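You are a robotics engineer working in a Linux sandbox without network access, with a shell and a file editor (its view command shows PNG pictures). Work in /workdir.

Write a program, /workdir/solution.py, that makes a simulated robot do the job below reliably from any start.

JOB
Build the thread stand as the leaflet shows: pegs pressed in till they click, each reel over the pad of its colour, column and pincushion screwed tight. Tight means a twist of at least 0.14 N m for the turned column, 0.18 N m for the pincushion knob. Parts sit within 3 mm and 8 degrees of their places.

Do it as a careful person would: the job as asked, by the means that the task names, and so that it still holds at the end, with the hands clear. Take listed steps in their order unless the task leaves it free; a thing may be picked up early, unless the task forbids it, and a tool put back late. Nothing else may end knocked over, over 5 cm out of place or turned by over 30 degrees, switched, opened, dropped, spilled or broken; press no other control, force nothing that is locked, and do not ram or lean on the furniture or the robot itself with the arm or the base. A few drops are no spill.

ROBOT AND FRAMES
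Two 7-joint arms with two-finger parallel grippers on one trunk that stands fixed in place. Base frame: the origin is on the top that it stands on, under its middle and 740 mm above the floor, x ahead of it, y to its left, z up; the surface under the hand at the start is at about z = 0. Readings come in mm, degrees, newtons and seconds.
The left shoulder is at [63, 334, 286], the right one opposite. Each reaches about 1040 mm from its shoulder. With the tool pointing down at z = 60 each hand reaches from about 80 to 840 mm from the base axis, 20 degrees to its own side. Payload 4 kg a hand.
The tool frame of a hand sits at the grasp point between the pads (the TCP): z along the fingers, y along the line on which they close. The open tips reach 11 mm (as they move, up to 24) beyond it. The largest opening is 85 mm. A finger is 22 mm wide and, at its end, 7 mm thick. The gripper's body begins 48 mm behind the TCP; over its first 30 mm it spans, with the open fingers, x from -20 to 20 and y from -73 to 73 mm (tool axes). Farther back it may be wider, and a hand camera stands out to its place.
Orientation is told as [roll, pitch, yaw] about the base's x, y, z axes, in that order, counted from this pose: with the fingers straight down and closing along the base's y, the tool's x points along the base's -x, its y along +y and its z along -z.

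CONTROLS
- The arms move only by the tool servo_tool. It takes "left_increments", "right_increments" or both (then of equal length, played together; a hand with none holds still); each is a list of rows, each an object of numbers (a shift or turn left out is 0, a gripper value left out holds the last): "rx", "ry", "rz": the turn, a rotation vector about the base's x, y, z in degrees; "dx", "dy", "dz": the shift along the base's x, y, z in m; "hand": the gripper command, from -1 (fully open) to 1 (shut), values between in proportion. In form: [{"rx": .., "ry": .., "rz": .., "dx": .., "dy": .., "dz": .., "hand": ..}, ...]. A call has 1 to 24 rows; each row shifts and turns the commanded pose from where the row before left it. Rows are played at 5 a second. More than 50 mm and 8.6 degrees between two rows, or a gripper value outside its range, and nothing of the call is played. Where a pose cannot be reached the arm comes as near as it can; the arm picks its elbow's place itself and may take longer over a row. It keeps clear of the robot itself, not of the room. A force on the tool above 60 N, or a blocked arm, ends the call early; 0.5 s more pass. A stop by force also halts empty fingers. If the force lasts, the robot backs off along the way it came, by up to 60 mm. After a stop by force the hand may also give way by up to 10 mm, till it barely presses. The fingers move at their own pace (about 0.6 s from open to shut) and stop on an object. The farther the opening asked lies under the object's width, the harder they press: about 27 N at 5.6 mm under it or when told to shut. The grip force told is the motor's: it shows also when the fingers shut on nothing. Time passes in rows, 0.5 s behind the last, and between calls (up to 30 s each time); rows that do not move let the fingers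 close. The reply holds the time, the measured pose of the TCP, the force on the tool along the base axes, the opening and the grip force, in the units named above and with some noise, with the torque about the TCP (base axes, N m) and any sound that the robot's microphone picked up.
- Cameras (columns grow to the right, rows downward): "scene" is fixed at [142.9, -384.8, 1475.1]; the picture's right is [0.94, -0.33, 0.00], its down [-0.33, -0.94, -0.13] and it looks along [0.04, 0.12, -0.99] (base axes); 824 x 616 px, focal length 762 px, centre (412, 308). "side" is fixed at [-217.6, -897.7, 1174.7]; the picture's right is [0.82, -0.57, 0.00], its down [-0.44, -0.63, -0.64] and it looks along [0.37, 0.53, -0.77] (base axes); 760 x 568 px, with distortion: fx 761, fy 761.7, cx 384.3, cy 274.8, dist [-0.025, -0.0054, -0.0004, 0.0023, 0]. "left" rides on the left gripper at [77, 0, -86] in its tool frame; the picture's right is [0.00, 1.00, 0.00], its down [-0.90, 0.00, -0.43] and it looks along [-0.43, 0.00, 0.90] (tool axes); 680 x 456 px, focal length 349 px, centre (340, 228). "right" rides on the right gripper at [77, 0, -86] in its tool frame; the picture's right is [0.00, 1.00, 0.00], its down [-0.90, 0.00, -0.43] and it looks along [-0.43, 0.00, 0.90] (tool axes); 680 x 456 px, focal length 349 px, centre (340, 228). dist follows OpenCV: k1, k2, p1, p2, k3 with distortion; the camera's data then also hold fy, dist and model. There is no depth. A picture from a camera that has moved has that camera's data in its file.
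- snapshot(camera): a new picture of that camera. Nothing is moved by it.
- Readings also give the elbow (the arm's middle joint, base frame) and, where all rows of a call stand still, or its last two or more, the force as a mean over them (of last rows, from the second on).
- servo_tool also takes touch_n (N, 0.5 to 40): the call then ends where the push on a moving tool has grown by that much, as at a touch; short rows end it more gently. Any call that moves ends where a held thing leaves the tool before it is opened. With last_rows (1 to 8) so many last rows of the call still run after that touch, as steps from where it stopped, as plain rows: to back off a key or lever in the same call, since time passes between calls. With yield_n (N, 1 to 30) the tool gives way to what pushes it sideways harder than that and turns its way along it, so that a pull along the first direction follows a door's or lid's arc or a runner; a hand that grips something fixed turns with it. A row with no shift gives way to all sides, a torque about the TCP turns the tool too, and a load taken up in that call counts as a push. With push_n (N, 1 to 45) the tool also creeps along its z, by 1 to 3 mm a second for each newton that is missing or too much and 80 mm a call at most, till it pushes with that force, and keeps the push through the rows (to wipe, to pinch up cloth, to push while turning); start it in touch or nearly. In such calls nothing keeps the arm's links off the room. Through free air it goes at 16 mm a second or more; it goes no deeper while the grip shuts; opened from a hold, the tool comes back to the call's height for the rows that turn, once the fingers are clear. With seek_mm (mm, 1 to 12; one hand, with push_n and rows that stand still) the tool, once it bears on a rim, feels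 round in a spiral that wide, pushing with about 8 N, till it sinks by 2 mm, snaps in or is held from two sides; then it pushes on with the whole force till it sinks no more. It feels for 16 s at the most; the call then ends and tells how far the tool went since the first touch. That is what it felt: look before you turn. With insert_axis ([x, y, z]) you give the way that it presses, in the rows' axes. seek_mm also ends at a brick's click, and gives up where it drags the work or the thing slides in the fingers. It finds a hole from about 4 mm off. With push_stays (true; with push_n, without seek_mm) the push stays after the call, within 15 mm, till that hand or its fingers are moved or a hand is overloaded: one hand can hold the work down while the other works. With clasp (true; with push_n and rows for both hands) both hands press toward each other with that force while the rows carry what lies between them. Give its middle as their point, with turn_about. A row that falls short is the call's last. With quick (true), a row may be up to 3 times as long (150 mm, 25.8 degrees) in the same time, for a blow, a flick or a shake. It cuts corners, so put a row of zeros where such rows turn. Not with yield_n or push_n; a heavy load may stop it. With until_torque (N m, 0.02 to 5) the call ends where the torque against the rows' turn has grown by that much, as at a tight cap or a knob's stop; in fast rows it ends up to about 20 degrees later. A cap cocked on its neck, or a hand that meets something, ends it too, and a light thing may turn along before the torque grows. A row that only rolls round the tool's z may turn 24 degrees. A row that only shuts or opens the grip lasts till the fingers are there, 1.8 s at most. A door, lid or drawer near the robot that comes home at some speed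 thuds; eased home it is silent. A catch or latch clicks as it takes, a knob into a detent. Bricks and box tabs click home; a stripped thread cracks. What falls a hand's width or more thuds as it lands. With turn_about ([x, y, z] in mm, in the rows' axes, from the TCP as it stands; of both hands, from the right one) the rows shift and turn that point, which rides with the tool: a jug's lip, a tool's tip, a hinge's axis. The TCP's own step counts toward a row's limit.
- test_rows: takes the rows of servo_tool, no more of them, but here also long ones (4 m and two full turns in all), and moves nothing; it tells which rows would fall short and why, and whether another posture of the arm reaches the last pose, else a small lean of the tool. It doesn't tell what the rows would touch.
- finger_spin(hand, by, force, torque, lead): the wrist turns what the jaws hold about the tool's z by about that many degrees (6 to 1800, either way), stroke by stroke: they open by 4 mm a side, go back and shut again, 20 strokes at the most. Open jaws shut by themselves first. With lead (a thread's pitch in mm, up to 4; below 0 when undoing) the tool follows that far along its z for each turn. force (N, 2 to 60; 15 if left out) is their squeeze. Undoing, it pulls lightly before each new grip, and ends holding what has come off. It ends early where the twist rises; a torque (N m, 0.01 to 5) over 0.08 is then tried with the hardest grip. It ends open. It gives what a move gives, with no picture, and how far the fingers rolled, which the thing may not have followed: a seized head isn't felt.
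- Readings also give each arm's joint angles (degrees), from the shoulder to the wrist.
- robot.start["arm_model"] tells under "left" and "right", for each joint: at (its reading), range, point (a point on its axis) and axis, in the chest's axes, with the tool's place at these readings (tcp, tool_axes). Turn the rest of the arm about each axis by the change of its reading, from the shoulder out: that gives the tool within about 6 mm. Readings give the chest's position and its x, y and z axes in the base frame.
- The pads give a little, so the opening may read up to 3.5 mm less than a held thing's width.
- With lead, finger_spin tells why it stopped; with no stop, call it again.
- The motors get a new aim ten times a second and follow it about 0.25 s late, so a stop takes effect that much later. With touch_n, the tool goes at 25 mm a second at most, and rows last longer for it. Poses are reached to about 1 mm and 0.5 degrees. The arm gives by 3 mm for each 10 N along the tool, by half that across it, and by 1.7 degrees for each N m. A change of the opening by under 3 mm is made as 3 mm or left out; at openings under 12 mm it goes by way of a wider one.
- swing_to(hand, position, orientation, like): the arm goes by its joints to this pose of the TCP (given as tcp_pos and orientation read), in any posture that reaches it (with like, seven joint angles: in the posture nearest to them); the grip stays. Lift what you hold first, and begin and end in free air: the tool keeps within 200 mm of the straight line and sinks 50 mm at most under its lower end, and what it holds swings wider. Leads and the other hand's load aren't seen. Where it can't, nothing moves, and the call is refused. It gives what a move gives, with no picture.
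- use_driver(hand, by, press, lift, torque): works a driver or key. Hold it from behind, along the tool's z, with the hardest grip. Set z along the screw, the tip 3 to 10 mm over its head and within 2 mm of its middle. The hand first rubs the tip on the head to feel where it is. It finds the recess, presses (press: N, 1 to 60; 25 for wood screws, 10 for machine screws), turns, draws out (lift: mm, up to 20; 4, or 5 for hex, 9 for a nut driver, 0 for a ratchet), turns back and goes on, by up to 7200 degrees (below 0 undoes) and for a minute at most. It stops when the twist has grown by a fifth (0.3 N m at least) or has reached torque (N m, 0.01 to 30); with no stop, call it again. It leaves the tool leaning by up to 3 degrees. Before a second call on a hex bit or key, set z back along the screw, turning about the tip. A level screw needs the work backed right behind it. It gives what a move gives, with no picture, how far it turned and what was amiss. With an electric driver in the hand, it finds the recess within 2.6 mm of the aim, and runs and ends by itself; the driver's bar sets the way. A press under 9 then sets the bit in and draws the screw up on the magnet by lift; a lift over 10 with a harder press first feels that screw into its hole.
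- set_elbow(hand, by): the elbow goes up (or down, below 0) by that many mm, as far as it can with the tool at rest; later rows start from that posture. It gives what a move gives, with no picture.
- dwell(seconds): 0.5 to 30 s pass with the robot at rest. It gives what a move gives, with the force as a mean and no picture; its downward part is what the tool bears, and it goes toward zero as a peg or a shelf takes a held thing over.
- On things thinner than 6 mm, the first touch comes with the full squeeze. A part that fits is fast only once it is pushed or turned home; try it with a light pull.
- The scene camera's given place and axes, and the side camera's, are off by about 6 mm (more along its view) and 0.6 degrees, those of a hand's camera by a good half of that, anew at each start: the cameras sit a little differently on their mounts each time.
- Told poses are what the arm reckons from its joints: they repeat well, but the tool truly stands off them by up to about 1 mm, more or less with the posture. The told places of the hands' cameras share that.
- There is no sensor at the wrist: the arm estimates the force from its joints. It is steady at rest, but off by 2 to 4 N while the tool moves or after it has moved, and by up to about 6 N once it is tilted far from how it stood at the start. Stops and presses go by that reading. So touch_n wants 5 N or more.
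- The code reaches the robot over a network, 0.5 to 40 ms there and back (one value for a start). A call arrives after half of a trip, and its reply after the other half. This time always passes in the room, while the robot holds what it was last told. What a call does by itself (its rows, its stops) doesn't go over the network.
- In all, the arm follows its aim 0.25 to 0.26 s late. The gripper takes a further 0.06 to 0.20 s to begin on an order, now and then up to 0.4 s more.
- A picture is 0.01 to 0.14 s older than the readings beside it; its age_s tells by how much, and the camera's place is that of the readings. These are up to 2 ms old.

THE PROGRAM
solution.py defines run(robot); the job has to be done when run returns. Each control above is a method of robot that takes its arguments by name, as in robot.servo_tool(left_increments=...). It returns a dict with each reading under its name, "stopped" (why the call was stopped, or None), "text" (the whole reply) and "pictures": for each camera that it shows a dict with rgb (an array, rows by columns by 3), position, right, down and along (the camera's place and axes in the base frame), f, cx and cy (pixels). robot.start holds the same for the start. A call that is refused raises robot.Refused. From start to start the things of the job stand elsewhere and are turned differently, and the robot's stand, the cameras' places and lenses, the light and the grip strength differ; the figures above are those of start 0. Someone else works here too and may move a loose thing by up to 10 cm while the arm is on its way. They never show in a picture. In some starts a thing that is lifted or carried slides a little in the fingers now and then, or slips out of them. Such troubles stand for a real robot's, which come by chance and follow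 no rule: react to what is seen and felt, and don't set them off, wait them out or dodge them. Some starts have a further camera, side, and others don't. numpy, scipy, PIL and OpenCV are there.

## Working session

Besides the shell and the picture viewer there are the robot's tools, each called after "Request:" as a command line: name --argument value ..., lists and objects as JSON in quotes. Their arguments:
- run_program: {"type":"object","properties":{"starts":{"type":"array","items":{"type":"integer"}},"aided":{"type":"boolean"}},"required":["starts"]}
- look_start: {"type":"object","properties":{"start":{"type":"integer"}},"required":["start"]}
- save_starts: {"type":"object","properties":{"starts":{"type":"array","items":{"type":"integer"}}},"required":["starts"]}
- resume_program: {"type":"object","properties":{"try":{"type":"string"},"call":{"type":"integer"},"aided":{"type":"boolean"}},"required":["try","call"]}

Start 0 reads:
time_s: 0.0
left_tcp_pos: [542.0, -37.2, 326.3]
left_orientation: [0.0, 0.0, 0.1]
left_ft_force: [0.0, 0.0, 0.0]
left_torque: [0.0, 0.0, 0.0]
left_width: 85.2
left_grasp_force: 0.2
left_joint angles: [38.3, 44.6, 3.5, 36.0, -2.5, 99.4, 143.8]
left_elbow: [296.1, 151.0, 584.9]
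right_tcp_pos: [418.8, -449.5, 349.6]
right_orientation: [-0.2, 0.0, 0.1]
right_ft_force: [0.0, 0.0, 0.0]
right_torque: [0.0, 0.0, 0.0]
right_width: 85.2
right_grasp_force: 0.0
right_joint angles: [32.3, 14.0, 65.4, 90.1, -12.6, 84.1, -146.2]
right_elbow: [155.9, -280.0, 693.0]
chest position: [-0.1, 0.0, 285.7]
chest axes: [[1.0, 0.0004, 0.0], [-0.0004, 1.0, 0.0], [0.0, 0.0, 1.0]]
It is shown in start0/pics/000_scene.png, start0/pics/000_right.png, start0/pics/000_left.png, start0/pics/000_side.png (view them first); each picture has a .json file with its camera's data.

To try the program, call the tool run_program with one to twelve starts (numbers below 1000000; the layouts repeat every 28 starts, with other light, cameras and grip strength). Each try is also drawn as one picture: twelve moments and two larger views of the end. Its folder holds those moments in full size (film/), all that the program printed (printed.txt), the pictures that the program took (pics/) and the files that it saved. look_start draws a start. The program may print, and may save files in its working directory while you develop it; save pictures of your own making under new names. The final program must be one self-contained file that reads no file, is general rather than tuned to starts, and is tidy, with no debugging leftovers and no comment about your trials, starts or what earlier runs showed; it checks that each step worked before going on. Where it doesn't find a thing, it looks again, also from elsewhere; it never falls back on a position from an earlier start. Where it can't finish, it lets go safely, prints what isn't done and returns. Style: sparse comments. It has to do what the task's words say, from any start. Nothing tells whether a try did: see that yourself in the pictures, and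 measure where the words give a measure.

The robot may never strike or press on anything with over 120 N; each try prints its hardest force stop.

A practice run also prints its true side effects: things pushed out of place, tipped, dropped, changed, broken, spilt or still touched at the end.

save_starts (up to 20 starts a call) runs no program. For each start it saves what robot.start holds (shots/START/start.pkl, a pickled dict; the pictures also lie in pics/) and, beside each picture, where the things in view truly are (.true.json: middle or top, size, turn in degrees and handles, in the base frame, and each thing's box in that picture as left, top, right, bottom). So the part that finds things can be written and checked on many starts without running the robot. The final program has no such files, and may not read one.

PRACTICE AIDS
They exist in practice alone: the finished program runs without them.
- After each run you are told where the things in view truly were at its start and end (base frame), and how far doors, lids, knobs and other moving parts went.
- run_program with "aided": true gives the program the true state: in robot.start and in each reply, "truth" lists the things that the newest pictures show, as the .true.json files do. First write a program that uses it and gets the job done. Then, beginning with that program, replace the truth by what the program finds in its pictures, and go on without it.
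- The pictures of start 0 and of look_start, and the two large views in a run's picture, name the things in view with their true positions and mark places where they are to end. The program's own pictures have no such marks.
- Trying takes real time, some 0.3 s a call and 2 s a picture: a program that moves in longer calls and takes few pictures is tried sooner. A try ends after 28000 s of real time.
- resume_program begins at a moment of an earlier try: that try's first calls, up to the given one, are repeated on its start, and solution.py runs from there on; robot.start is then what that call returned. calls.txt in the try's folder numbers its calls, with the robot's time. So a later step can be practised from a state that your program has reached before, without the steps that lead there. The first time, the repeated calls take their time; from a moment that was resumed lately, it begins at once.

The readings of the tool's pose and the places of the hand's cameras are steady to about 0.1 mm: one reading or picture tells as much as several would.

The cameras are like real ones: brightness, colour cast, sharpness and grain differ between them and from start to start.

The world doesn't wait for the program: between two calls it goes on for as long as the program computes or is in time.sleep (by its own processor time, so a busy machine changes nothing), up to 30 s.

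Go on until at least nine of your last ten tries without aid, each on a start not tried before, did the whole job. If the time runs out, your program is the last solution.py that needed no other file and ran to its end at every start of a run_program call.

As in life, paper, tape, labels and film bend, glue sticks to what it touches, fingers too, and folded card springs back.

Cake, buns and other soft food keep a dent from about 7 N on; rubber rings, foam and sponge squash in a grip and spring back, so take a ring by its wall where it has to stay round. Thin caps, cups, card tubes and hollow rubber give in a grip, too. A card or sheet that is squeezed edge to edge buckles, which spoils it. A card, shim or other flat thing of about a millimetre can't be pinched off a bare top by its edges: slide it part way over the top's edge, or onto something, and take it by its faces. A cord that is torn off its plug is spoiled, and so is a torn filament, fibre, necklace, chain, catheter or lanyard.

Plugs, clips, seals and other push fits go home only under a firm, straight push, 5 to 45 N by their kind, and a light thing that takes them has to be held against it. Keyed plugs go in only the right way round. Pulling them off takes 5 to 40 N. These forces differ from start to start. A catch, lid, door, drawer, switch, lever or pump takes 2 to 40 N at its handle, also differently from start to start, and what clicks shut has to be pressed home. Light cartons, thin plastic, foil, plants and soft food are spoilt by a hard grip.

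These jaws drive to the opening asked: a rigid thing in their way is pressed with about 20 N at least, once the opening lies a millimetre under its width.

```bash
cd /workdir; ls -laR . | head -50; nproc; python3 -c "import cv2, scipy, numpy; print(cv2.__version__, scipy.__version__, numpy.__version__)"; for f in start0/pics/*.json; do echo $f; cat $f; echo; done
```

```text
.:
total 16
drwxr-xr-x  4 agent agent 4096 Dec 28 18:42 .
drwxr-xr-x 22 root  root  4096 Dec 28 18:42 ..
drwxr-xr-x  2 agent agent 4096 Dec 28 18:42 pics
drwxr-xr-x  3 agent agent 4096 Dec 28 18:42 start0

./pics:
total 8
drwxr-xr-x 2 agent agent 4096 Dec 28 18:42 .
drwxr-xr-x 4 agent agent 4096 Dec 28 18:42 ..

./start0:
total 12
drwxr-xr-x 3 agent agent 4096 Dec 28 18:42 .
drwxr-xr-x 4 agent agent 4096 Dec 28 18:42 ..
drwxr-xr-x 2 agent agent 4096 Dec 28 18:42 pics

./start0/pics:
total 2028
drwxr-xr-x 2 agent agent   4096 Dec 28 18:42 .
drwxr-xr-x 3 agent agent   4096 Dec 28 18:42 ..
-rw-r--r-- 1 agent agent    191 Jan  1  1970 000_left.json
-rw-r--r-- 1 agent agent 373627 Jan  1  1970 000_left.png
-rw-r--r-- 1 agent agent    192 Jan  1  1970 000_right.json
-rw-r--r-- 1 agent agent 436467 Jan  1  1970 000_right.png
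-rw-r--r-- 1 agent agent    196 Jan  1  1970 000_scene.json
-rw-r--r-- 1 agent agent 593531 Jan  1  1970 000_scene.png
-rw-r--r-- 1 agent agent    276 Jan  1  1970 000_side.json
-rw-r--r-- 1 agent agent 641200 Jan  1  1970 000_side.png
2
4.12.0 1.16.1 2.3.5
start0/pics/000_left.json
{"position": [466.0, -37.3, 413.0], "right": [-0.0012, 1.0, 0.0005], "down": [0.9028, 0.0009, 0.4299], "along": [0.4299, 0.001, -0.9028], "f": 349.0, "cx": 340.0, "cy": 228.0, "age_s": 0.048}
start0/pics/000_right.json
{"position": [342.2, -450.0, 436.3], "right": [-0.0007, 1.0, -0.003], "down": [0.903, 0.0019, 0.4297], "along": [0.4297, -0.0024, -0.903], "f": 349.0, "cx": 340.0, "cy": 228.0, "age_s": 0.034}
start0/pics/000_scene.json
{"position": [142.9, -384.8, 1475.1], "right": [0.944, -0.3299, 0.0], "down": [-0.3271, -0.9358, -0.1318], "along": [0.0435, 0.1244, -0.9913], "f": 761.6, "cx": 412.0, "cy": 308.0, "age_s": 0.018}
start0/pics/000_side.json
{"position": [-217.6, -897.7, 1174.7], "right": [0.8223, -0.569, 0.0], "down": [-0.4365, -0.6308, -0.6416], "along": [0.3651, 0.5276, -0.7671], "f": 761.0, "cx": 384.3, "cy": 274.8, "fy": 761.7, "dist": [-0.025, -0.0054, -0.0004, 0.0023, 0], "model": "radial", "age_s": 0.013}
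```

View /workdir/start0/pics/000_scene.png

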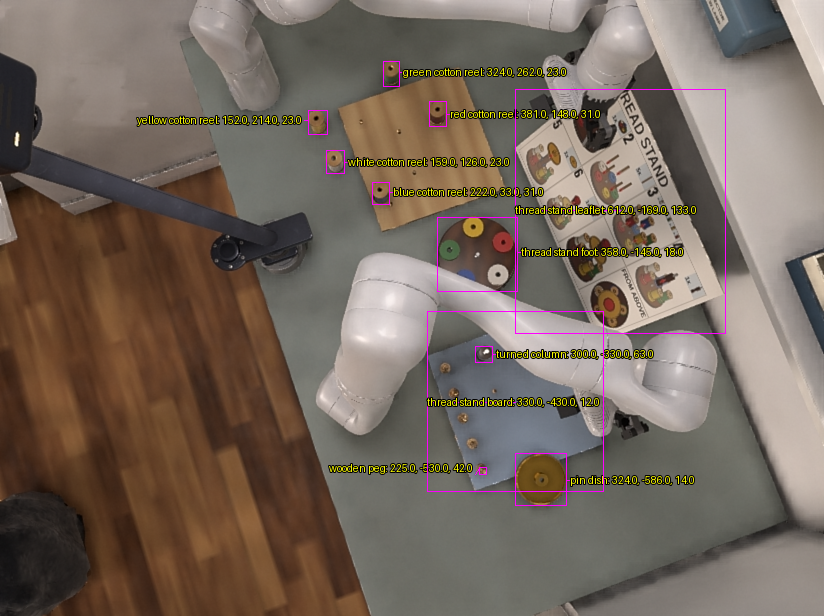

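View /workdir/start0/pics/000_left.png

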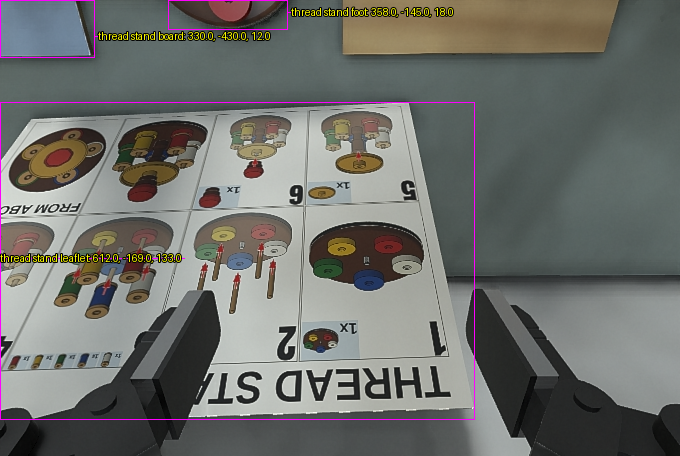

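View /workdir/start0/pics/000_right.png

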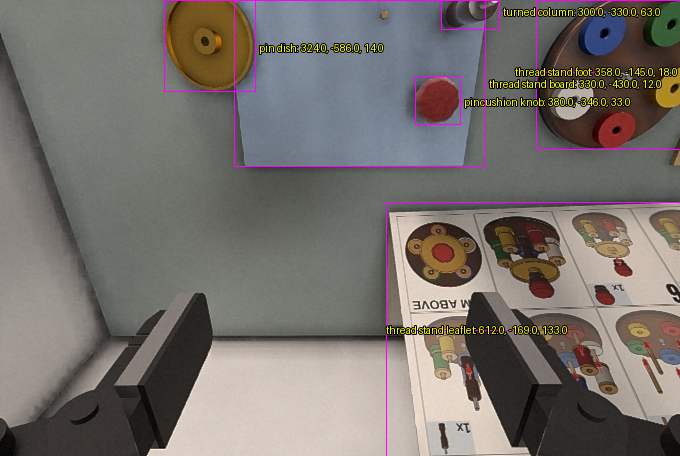

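View /workdir/start0/pics/000_side.png

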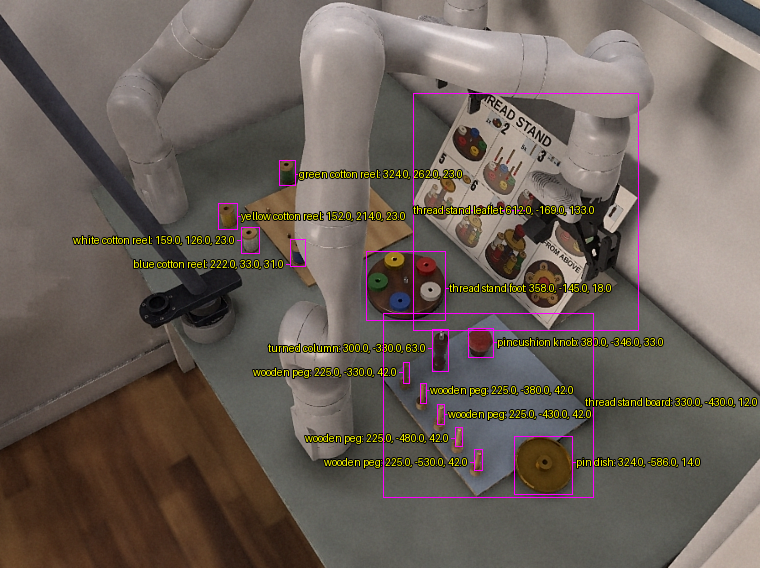

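Request:
save_starts --starts '[0,1,2,3,4,5,6,7,8,9,10,11,12,13,14,15,16,17,18,19]'

```text
shots/0: start.pkl, pics/000_scene.true.json, pics/000_right.true.json, pics/000_left.true.json, pics/000_side.true.json
shots/1: start.pkl, pics/000_scene.true.json, pics/000_right.true.json, pics/000_left.true.json, pics/000_side.true.json
shots/2: start.pkl, pics/000_scene.true.json, pics/000_right.true.json, pics/000_left.true.json, pics/000_side.true.json
shots/3: start.pkl, pics/000_scene.true.json, pics/000_right.true.json, pics/000_left.true.json, pics/000_side.true.json
shots/4: start.pkl, pics/000_scene.true.json, pics/000_right.true.json, pics/000_left.true.json, pics/000_side.true.json
shots/5: start.pkl, pics/000_scene.true.json, pics/000_right.true.json, pics/000_left.true.json, pics/000_side.true.json
shots/6: start.pkl, pics/000_scene.true.json, pics/000_right.true.json, pics/000_left.true.json, pics/000_side.true.json
shots/7: start.pkl, pics/000_scene.true.json, pics/000_right.true.json, pics/000_left.true.json, pics/000_side.true.json
shots/8: start.pkl, pics/000_scene.true.json, pics/000_right.true.json, pics/000_left.true.json, pics/000_side.true.json
shots/9: start.pkl, pics/000_scene.true.json, pics/000_right.true.json, pics/000_left.true.json, pics/000_side.true.json
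shots/10: start.pkl, pics/000_scene.true.json, pics/000_right.true.json, pics/000_left.true.json, pics/000_side.true.json
shots/11: start.pkl, pics/000_scene.true.json, pics/000_right.true.json, pics/000_left.true.json, pics/000_side.true.json
shots/12: start.pkl, pics/000_scene.true.json, pics/000_right.true.json, pics/000_left.true.json, pics/000_side.true.json
shots/13: start.pkl, pics/000_scene.true.json, pics/000_right.true.json, pics/000_left.true.json, pics/000_side.true.json
shots/14: start.pkl, pics/000_scene.true.json, pics/000_right.true.json, pics/000_left.true.json, pics/000_side.true.json
shots/15: start.pkl, pics/000_scene.true.json, pics/000_right.true.json, pics/000_left.true.json, pics/000_side.true.json
shots/16: start.pkl, pics/000_scene.true.json, pics/000_right.true.json, pics/000_left.true.json, pics/000_side.true.json
shots/17: start.pkl, pics/000_scene.true.json, pics/000_right.true.json, pics/000_left.true.json, pics/000_side.true.json
shots/18: start.pkl, pics/000_scene.true.json, pics/000_right.true.json, pics/000_left.true.json, pics/000_side.true.json
shots/19: start.pkl, pics/000_scene.true.json, pics/000_right.true.json, pics/000_left.true.json, pics/000_side.true.json
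```

Request:
save_starts --starts '[20,21,22,23,24,25,26,27,28,29,30,31,32,33,34,35,36,37,38,39]'

```text
shots/20: start.pkl, pics/000_scene.true.json, pics/000_right.true.json, pics/000_left.true.json, pics/000_side.true.json
shots/21: start.pkl, pics/000_scene.true.json, pics/000_right.true.json, pics/000_left.true.json, pics/000_side.true.json
shots/22: start.pkl, pics/000_scene.true.json, pics/000_right.true.json, pics/000_left.true.json, pics/000_side.true.json
shots/23: start.pkl, pics/000_scene.true.json, pics/000_right.true.json, pics/000_left.true.json, pics/000_side.true.json
shots/24: start.pkl, pics/000_scene.true.json, pics/000_right.true.json, pics/000_left.true.json, pics/000_side.true.json
shots/25: start.pkl, pics/000_scene.true.json, pics/000_right.true.json, pics/000_left.true.json, pics/000_side.true.json
shots/26: start.pkl, pics/000_scene.true.json, pics/000_right.true.json, pics/000_left.true.json, pics/000_side.true.json
shots/27: start.pkl, pics/000_scene.true.json, pics/000_right.true.json, pics/000_left.true.json, pics/000_side.true.json
shots/28: start.pkl, pics/000_scene.true.json, pics/000_right.true.json, pics/000_left.true.json, pics/000_side.true.json
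shots/29: start.pkl, pics/000_scene.true.json, pics/000_right.true.json, pics/000_left.true.json, pics/000_side.true.json
shots/30: start.pkl, pics/000_scene.true.json, pics/000_right.true.json, pics/000_left.true.json, pics/000_side.true.json
shots/31: start.pkl, pics/000_scene.true.json, pics/000_right.true.json, pics/000_left.true.json, pics/000_side.true.json
shots/32: start.pkl, pics/000_scene.true.json, pics/000_right.true.json, pics/000_left.true.json, pics/000_side.true.json
shots/33: start.pkl, pics/000_scene.true.json, pics/000_right.true.json, pics/000_left.true.json, pics/000_side.true.json
shots/34: start.pkl, pics/000_scene.true.json, pics/000_right.true.json, pics/000_left.true.json, pics/000_side.true.json
shots/35: start.pkl, pics/000_scene.true.json, pics/000_right.true.json, pics/000_left.true.json, pics/000_side.true.json
shots/36: start.pkl, pics/000_scene.true.json, pics/000_right.true.json, pics/000_left.true.json, pics/000_side.true.json
shots/37: start.pkl, pics/000_scene.true.json, pics/000_right.true.json, pics/000_left.true.json, pics/000_side.true.json
shots/38: start.pkl, pics/000_scene.true.json, pics/000_right.true.json, pics/000_left.true.json, pics/000_side.true.json
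shots/39: start.pkl, pics/000_scene.true.json, pics/000_right.true.json, pics/000_left.true.json, pics/000_side.true.json
```

```bash
cd /workdir; ls shots/0 shots/0/pics; for c in scene right left side; do cat shots/0/pics/000_$c.true.json; echo; echo; done; python3 -c "
import pickle
d=pickle.load(open('shots/0/start.pkl','rb'))
for k,v in d.items():
    if k=='pictures':
        for c,p in v.items(): print(c,{a:(b if a!='rgb' else b.shape) for a,b in p.items()})
    else: print(k,':',v)
"
```

```text
shots/0:
pics
start.pkl

shots/0/pics:
000_left.json
000_left.png
000_left.true.json
000_right.json
000_right.png
000_right.true.json
000_scene.json
000_scene.png
000_scene.true.json
000_side.json
000_side.png
000_side.true.json
{"time_s": 0.0, "things": [{"name": "thread stand foot", "centre": [358.0, -145.0, 18.0], "size": [156.0, 156.0, 35.0], "yaw": 97.0, "tilt": 0, "foot_top_z": [0.0, 35.0], "box": [437, 217, 517, 291]}, {"name": "red cotton reel", "centre": [381.0, 148.0, 31.0], "size": [32.0, 32.0, 46.0], "yaw": 84.0, "tilt": 0, "foot_top_z": [8.0, 54.0], "box": [429, 101, 446, 126]}, {"name": "yellow cotton reel", "centre": [152.0, 214.0, 23.0], "size": [32.0, 32.0, 46.0], "yaw": -110.0, "tilt": 0, "foot_top_z": [0.0, 46.0], "box": [308, 110, 327, 134]}, {"name": "green cotton reel", "centre": [324.0, 262.0, 23.0], "size": [32.0, 32.0, 46.0], "yaw": -54.0, "tilt": 0, "foot_top_z": [0.0, 46.0], "box": [383, 61, 399, 86]}, {"name": "blue cotton reel", "centre": [222.0, 33.0, 31.0], "size": [32.0, 32.0, 46.0], "yaw": 61.0, "tilt": 0, "foot_top_z": [8.0, 54.0], "box": [372, 182, 389, 204]}, {"name": "white cotton reel", "centre": [159.0, 126.0, 23.0], "size": [32.0, 32.0, 46.0], "yaw": 177.0, "tilt": 0, "foot_top_z": [0.0, 46.0], "box": [326, 150, 344, 173]}, {"name":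 "pin dish", "centre": [324.0, -586.0, 14.0], "size": [96.0, 96.0, 16.0], "yaw": -34.0, "tilt": 7, "foot_top_z": [-2.0, 29.0], "box": [515, 453, 566, 505]}, {"name": "wooden peg", "centre": [225.0, -330.0, 42.0], "size": [8.0, 8.0, 68.0], "yaw": -90.0, "tilt": 0, "foot_top_z": [8.0, 76.0]}, {"name": "wooden peg", "centre": [225.0, -380.0, 42.0], "size": [8.0, 8.0, 68.0], "yaw": -90.0, "tilt": 0, "foot_top_z": [8.0, 76.0]}, {"name": "wooden peg", "centre": [225.0, -430.0, 42.0], "size": [8.0, 8.0, 68.0], "yaw": -90.0, "tilt": 0, "foot_top_z": [8.0, 76.0]}, {"name": "wooden peg", "centre": [225.0, -480.0, 42.0], "size": [8.0, 8.0, 68.0], "yaw": -90.0, "tilt": 0, "foot_top_z": [8.0, 76.0]}, {"name": "wooden peg", "centre": [225.0, -530.0, 42.0], "size": [8.0, 8.0, 68.0], "yaw": -90.0, "tilt": 0, "foot_top_z": [8.0, 76.0], "box": [479, 467, 486, 474]}, {"name": "turned column", "centre": [300.0, -330.0, 63.0], "size": [25.0, 25.0, 109.0], "yaw": -90.0, "tilt": 0, "foot_top_z": [8.0, 117.0], "box": [475, 346, 492, 362]}, {"name": "pincushion knob", "centre": [380.0, -346.0, 33.0], "size": [47.0, 46.0, 50.0], "yaw": -164.0, "tilt": 0, "foot_top_z": [8.0, 58.0]}, {"name": "thread stand leaflet", "centre": [612.0, -169.0, 133.0], "size": [420.0, 193.0, 265.0], "yaw": -88.0, "tilt": 0, "foot_top_z": [0.0, 265.0], "box": [515, 89, 725, 333]}, {"name": "thread stand board", "centre": [330.0, -430.0, 12.0], "size": [270.0, 260.0, 24.0], "yaw": -90.0, "tilt": 0, "foot_top_z": [0.0, 24.0], "box": [427, 311, 603, 491]}]}

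{"time_s": 0.0, "things": [{"name": "thread stand foot", "centre": [358.0, -145.0, 18.0], "size": [156.0, 156.0, 35.0], "yaw": 97.0, "tilt": 0, "foot_top_z": [0.0, 35.0], "box": [536, 0, 680, 149]}, {"name": "red cotton reel", "centre": [381.0, 148.0, 31.0], "size": [32.0, 32.0, 46.0], "yaw": 84.0, "tilt": 0, "foot_top_z": [8.0, 54.0]}, {"name": "yellow cotton reel", "centre": [152.0, 214.0, 23.0], "size": [32.0, 32.0, 46.0], "yaw": -110.0, "tilt": 0, "foot_top_z": [0.0, 46.0]}, {"name": "green cotton reel", "centre": [324.0, 262.0, 23.0], "size": [32.0, 32.0, 46.0], "yaw": -54.0, "tilt": 0, "foot_top_z": [0.0, 46.0]}, {"name": "blue cotton reel", "centre": [222.0, 33.0, 31.0], "size": [32.0, 32.0, 46.0], "yaw": 61.0, "tilt": 0, "foot_top_z": [8.0, 54.0]}, {"name": "white cotton reel", "centre": [159.0, 126.0, 23.0], "size": [32.0, 32.0, 46.0], "yaw": 177.0, "tilt": 0, "foot_top_z": [0.0, 46.0]}, {"name": "pin dish", "centre": [324.0, -586.0, 14.0], "size": [96.0, 96.0, 16.0], "yaw": -34.0, "tilt": 7, "foot_top_z": [-2.0, 29.0], "box": [164, 0, 255, 91]}, {"name": "wooden peg", "centre": [225.0, -330.0, 42.0], "size": [8.0, 8.0, 68.0], "yaw": -90.0, "tilt": 0, "foot_top_z": [8.0, 76.0]}, {"name": "wooden peg", "centre": [225.0, -380.0, 42.0], "size": [8.0, 8.0, 68.0], "yaw": -90.0, "tilt": 0, "foot_top_z": [8.0, 76.0]}, {"name": "wooden peg", "centre": [225.0, -430.0, 42.0], "size": [8.0, 8.0, 68.0], "yaw": -90.0, "tilt": 0, "foot_top_z": [8.0, 76.0]}, {"name": "wooden peg", "centre": [225.0, -480.0, 42.0], "size": [8.0, 8.0, 68.0], "yaw": -90.0, "tilt": 0, "foot_top_z": [8.0, 76.0]}, {"name": "wooden peg", "centre": [225.0, -530.0, 42.0], "size": [8.0, 8.0, 68.0], "yaw": -90.0, "tilt": 0, "foot_top_z": [8.0, 76.0]}, {"name": "turned column", "centre": [300.0, -330.0, 63.0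], "size": [25.0, 25.0, 109.0], "yaw": -90.0, "tilt": 0, "foot_top_z": [8.0, 117.0], "box": [441, 0, 499, 29]}, {"name": "pincushion knob", "centre": [380.0, -346.0, 33.0], "size": [47.0, 46.0, 50.0], "yaw": -164.0, "tilt": 0, "foot_top_z": [8.0, 58.0], "box": [415, 76, 460, 124]}, {"name": "thread stand leaflet", "centre": [612.0, -169.0, 133.0], "size": [420.0, 193.0, 265.0], "yaw": -88.0, "tilt": 0, "foot_top_z": [0.0, 265.0], "box": [386, 202, 680, 456]}, {"name": "thread stand board", "centre": [330.0, -430.0, 12.0], "size": [270.0, 260.0, 24.0], "yaw": -90.0, "tilt": 0, "foot_top_z": [0.0, 24.0], "box": [234, 0, 485, 166]}]}

{"time_s": 0.0, "things": [{"name": "thread stand foot", "centre": [358.0, -145.0, 18.0], "size": [156.0, 156.0, 35.0], "yaw": 97.0, "tilt": 0, "foot_top_z": [0.0, 35.0], "box": [168, 0, 287, 29]}, {"name": "red cotton reel", "centre": [381.0, 148.0, 31.0], "size": [32.0, 32.0, 46.0], "yaw": 84.0, "tilt": 0, "foot_top_z": [8.0, 54.0]}, {"name": "yellow cotton reel", "centre": [152.0, 214.0, 23.0], "size": [32.0, 32.0, 46.0], "yaw": -110.0, "tilt": 0, "foot_top_z": [0.0, 46.0]}, {"name": "green cotton reel", "centre": [324.0, 262.0, 23.0], "size": [32.0, 32.0, 46.0], "yaw": -54.0, "tilt": 0, "foot_top_z": [0.0, 46.0]}, {"name": "blue cotton reel", "centre": [222.0, 33.0, 31.0], "size": [32.0, 32.0, 46.0], "yaw": 61.0, "tilt": 0, "foot_top_z": [8.0, 54.0]}, {"name": "white cotton reel", "centre": [159.0, 126.0, 23.0], "size": [32.0, 32.0, 46.0], "yaw": 177.0, "tilt": 0, "foot_top_z": [0.0, 46.0]}, {"name": "pin dish", "centre": [324.0, -586.0, 14.0], "size": [96.0, 96.0, 16.0], "yaw": -34.0, "tilt": 7, "foot_top_z": [-2.0, 29.0]}, {"name": "wooden peg", "centre": [225.0, -330.0, 42.0], "size": [8.0, 8.0, 68.0], "yaw": -90.0, "tilt": 0, "foot_top_z":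 [8.0, 76.0]}, {"name": "wooden peg", "centre": [225.0, -380.0, 42.0], "size": [8.0, 8.0, 68.0], "yaw": -90.0, "tilt": 0, "foot_top_z": [8.0, 76.0]}, {"name": "wooden peg", "centre": [225.0, -430.0, 42.0], "size": [8.0, 8.0, 68.0], "yaw": -90.0, "tilt": 0, "foot_top_z": [8.0, 76.0]}, {"name": "wooden peg", "centre": [225.0, -480.0, 42.0], "size": [8.0, 8.0, 68.0], "yaw": -90.0, "tilt": 0, "foot_top_z": [8.0, 76.0]}, {"name": "wooden peg", "centre": [225.0, -530.0, 42.0], "size": [8.0, 8.0, 68.0], "yaw": -90.0, "tilt": 0, "foot_top_z": [8.0, 76.0]}, {"name": "turned column", "centre": [300.0, -330.0, 63.0], "size": [25.0, 25.0, 109.0], "yaw": -90.0, "tilt": 0, "foot_top_z": [8.0, 117.0]}, {"name": "pincushion knob", "centre": [380.0, -346.0, 33.0], "size": [47.0, 46.0, 50.0], "yaw": -164.0, "tilt": 0, "foot_top_z": [8.0, 58.0]}, {"name": "thread stand leaflet", "centre": [612.0, -169.0, 133.0], "size": [420.0, 193.0, 265.0], "yaw": -88.0, "tilt": 0, "foot_top_z": [0.0, 265.0], "box": [0, 102, 474, 419]}, {"name": "thread stand board", "centre": [330.0, -430.0, 12.0], "size": [270.0, 260.0, 24.0], "yaw": -90.0, "tilt": 0, "foot_top_z": [0.0, 24.0], "box": [0, 0, 94, 57]}]}

{"time_s": 0.0, "things": [{"name": "thread stand foot", "centre": [358.0, -145.0, 18.0], "size": [156.0, 156.0, 35.0], "yaw": 97.0, "tilt": 0, "foot_top_z": [0.0, 35.0], "box": [366, 251, 445, 320]}, {"name": "red cotton reel", "centre": [381.0, 148.0, 31.0], "size": [32.0, 32.0, 46.0], "yaw": 84.0, "tilt": 0, "foot_top_z": [8.0, 54.0]}, {"name": "yellow cotton reel", "centre": [152.0, 214.0, 23.0], "size": [32.0, 32.0, 46.0], "yaw": -110.0, "tilt": 0, "foot_top_z": [0.0, 46.0], "box": [218, 203, 237, 229]}, {"name": "green cotton reel", "centre": [324.0, 262.0, 23.0], "size": [32.0, 32.0, 46.0], "yaw":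 -54.0, "tilt": 0, "foot_top_z": [0.0, 46.0], "box": [279, 160, 295, 185]}, {"name": "blue cotton reel", "centre": [222.0, 33.0, 31.0], "size": [32.0, 32.0, 46.0], "yaw": 61.0, "tilt": 0, "foot_top_z": [8.0, 54.0], "box": [290, 239, 305, 266]}, {"name": "white cotton reel", "centre": [159.0, 126.0, 23.0], "size": [32.0, 32.0, 46.0], "yaw": 177.0, "tilt": 0, "foot_top_z": [0.0, 46.0], "box": [241, 227, 259, 253]}, {"name": "pin dish", "centre": [324.0, -586.0, 14.0], "size": [96.0, 96.0, 16.0], "yaw": -34.0, "tilt": 7, "foot_top_z": [-2.0, 29.0], "box": [514, 436, 572, 494]}, {"name": "wooden peg", "centre": [225.0, -330.0, 42.0], "size": [8.0, 8.0, 68.0], "yaw": -90.0, "tilt": 0, "foot_top_z": [8.0, 76.0], "box": [403, 362, 409, 383]}, {"name": "wooden peg", "centre": [225.0, -380.0, 42.0], "size": [8.0, 8.0, 68.0], "yaw": -90.0, "tilt": 0, "foot_top_z": [8.0, 76.0], "box": [420, 383, 426, 403]}, {"name": "wooden peg", "centre": [225.0, -430.0, 42.0], "size": [8.0, 8.0, 68.0], "yaw": -90.0, "tilt": 0, "foot_top_z": [8.0, 76.0], "box": [437, 404, 444, 424]}, {"name": "wooden peg", "centre": [225.0, -480.0, 42.0], "size": [8.0, 8.0, 68.0], "yaw": -90.0, "tilt": 0, "foot_top_z": [8.0, 76.0], "box": [455, 427, 462, 446]}, {"name": "wooden peg", "centre": [225.0, -530.0, 42.0], "size": [8.0, 8.0, 68.0], "yaw": -90.0, "tilt": 0, "foot_top_z": [8.0, 76.0], "box": [474, 449, 482, 470]}, {"name": "turned column", "centre": [300.0, -330.0, 63.0], "size": [25.0, 25.0, 109.0], "yaw": -90.0, "tilt": 0, "foot_top_z": [8.0, 117.0], "box": [432, 329, 448, 371]}, {"name": "pincushion knob", "centre": [380.0, -346.0, 33.0], "size": [47.0, 46.0, 50.0], "yaw": -164.0, "tilt": 0, "foot_top_z": [8.0, 58.0], "box": [468, 328, 493, 357]}, {"name": "thread stand leaflet", "centre": [612.0, -169.0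, 133.0], "size": [420.0, 193.0, 265.0], "yaw": -88.0, "tilt": 0, "foot_top_z": [0.0, 265.0], "box": [413, 93, 638, 330]}, {"name": "thread stand board", "centre": [330.0, -430.0, 12.0], "size": [270.0, 260.0, 24.0], "yaw": -90.0, "tilt": 0, "foot_top_z": [0.0, 24.0], "box": [383, 313, 593, 497]}]}

stopped : None
text : time_s: 0.0
left_tcp_pos: [542.0, -37.2, 326.3]
left_orientation: [0.0, 0.0, 0.1]
left_ft_force: [0.0, 0.0, 0.0]
left_torque: [0.0, 0.0, 0.0]
left_width: 85.2
left_grasp_force: 0.2
left_joint angles: [38.3, 44.6, 3.5, 36.0, -2.5, 99.4, 143.8]
left_elbow: [296.1, 151.0, 584.9]
right_tcp_pos: [418.8, -449.5, 349.6]
right_orientation: [-0.2, 0.0, 0.1]
right_ft_force: [0.0, 0.0, 0.0]
right_torque: [0.0, 0.0, 0.0]
right_width: 85.2
right_grasp_force: 0.0
right_joint angles: [32.3, 14.0, 65.4, 90.1, -12.6, 84.1, -146.2]
right_elbow: [155.9, -280.0, 693.0]
chest position: [-0.1, 0.0, 285.7]
chest axes: [[1.0, 0.0004, 0.0], [-0.0004, 1.0, 0.0], [0.0, 0.0, 1.0]]
time_s : 0.0
left_tcp_pos : [542.0, -37.2, 326.3]
left_orientation : [0.0, 0.0, 0.1]
left_ft_force : [0.0, 0.0, 0.0]
left_torque : [0.0, 0.0, 0.0]
left_width : 85.2
left_grasp_force : 0.2
left_joint angles : [38.3, 44.6, 3.5, 36.0, -2.5, 99.4, 143.8]
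left_elbow : [296.1, 151.0, 584.9]
right_tcp_pos : [418.8, -449.5, 349.6]
right_orientation : [-0.2, 0.0, 0.1]
right_ft_force : [0.0, 0.0, 0.0]
right_torque : [0.0, 0.0, 0.0]
right_width : 85.2
right_grasp_force : 0.0
right_joint angles : [32.3, 14.0, 65.4, 90.1, -12.6, 84.1, -146.2]
right_elbow : [155.9, -280.0, 693.0]
chest position : [-0.1, 0.0, 285.7]
chest axes : [[1.0, 0.0004, 0.0], [-0.0004, 1.0, 0.0], [0.0, 0.0, 1.0]]
scene {'position': array([ 142.9, -384.8, 1475.1]), 'right': array([ 0.944 , -0.3299,  0.    ]), 'down': array([-0.3271, -0.9358, -0.1318]), 'along': array([ 0.0435,  0.1244, -0.9913]), 'f': 761.6, 'cx': 412.0, 'cy': 308.0, 'age_s': 0.018, 'rgb': (616, 824, 3)}
right {'position': array([ 342.2, -450. ,  436.3]), 'right': array([-7.e-04,  1.e+00, -3.e-03]), 'down': array([0.903 , 0.0019, 0.4297]), 'along': array([ 0.4297, -0.0024, -0.903 ]), 'f': 349.0, 'cx': 340.0, 'cy': 228.0, 'age_s': 0.034, 'rgb': (456, 680, 3)}
left {'position': array([466. , -37.3, 413. ]), 'right': array([-1.2e-03,  1.0e+00,  5.0e-04]), 'down': array([9.028e-01, 9.000e-04, 4.299e-01]), 'along': array([ 0.4299,  0.001 , -0.9028]), 'f': 349.0, 'cx': 340.0, 'cy': 228.0, 'age_s': 0.048, 'rgb': (456, 680, 3)}
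side {'position': array([-217.6, -897.7, 1174.7]), 'right': array([ 0.8223, -0.569 ,  0.    ]), 'down': array([-0.4365, -0.6308, -0.6416]), 'along': array([ 0.3651,  0.5276, -0.7671]), 'f': 761.0, 'cx': 384.3, 'cy': 274.8, 'fy': 761.7, 'dist': array([-0.025 , -0.0054, -0.0004,  0.0023,  0.    ]), 'model': 'radial', 'age_s': 0.013, 'rgb': (568, 760, 3)}
arm_model : {'left': {'at': [38.27, 44.64, 3.53, 36.04, -2.51, 99.4, 143.77], 'range': [[-175.0, 175.0], [-126.0, 126.0], [-175.0, 175.0], [2.0, 145.0], [-175.0, 175.0], [-117.0, 117.0], [-175.0, 175.0]], 'point': [[60.0, 330.0, -128.3], [63.3, 334.2, 0.0], [183.3, 247.7, 149.7], [295.7, 151.0, 299.2], [458.0, 24.4, 332.8], [542.3, -37.4, 350.1], [542.1, -37.5, 182.6]], 'axis': [[0.0, 0.0, -1.0], [0.6193, 0.7851, 0.0], [0.5516, -0.4352, 0.7116], [0.5837, 0.8108, 0.0433], [0.7966, -0.5822, 0.1628], [0.5901, 0.8074, 0.0001], [-0.0004, 0.0004, -1.0]], 'slides': [False, False, False, False, False, False, False], 'tcp': [542.0, -37.4, 40.6], 'tool_axes': [[-1.0, -0.0012, 0.0004], [-0.0012, 1.0, 0.0004], [-0.0004, 0.0004, -1.0]]}, 'right': {'at': [32.32, 13.96, 65.4, 90.13, -12.58, 84.05, -146.23], 'range': [[-175.0, 175.0], [-126.0, 126.0], [-175.0, 175.0], [2.0, 145.0], [-175.0, 175.0], [-117.0, 117.0], [-175.0, 175.0]], 'point': [[60.0, -330.0, -128.3], [62.9, -334.5, 0.0], [109.2, -312.8, 204.2], [155.4, -280.4, 407.0], [331.1, -390.4, 384.2], [418.8, -448.8, 373.3], [418.8, -449.1, 205.9]], 'axis': [[0.0, 0.0, 1.0], [-0.5346, 0.8451, 0.0], [-0.2039, -0.129, -0.9705], [0.5232, 0.8235, -0.2194], [-0.827, 0.5527, 0.1026], [0.5554, 0.8316, -0.0028], [0.0007, 0.0029, 1.0]], 'slides': [False, False, False, False, False, False, False], 'tcp': [418.7, -449.5, 63.8], 'tool_axes': [[-1.0, -0.0006, 0.0007], [-0.0006, 1.0, -0.0029], [-0.0007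, -0.0029, -1.0]]}}
```

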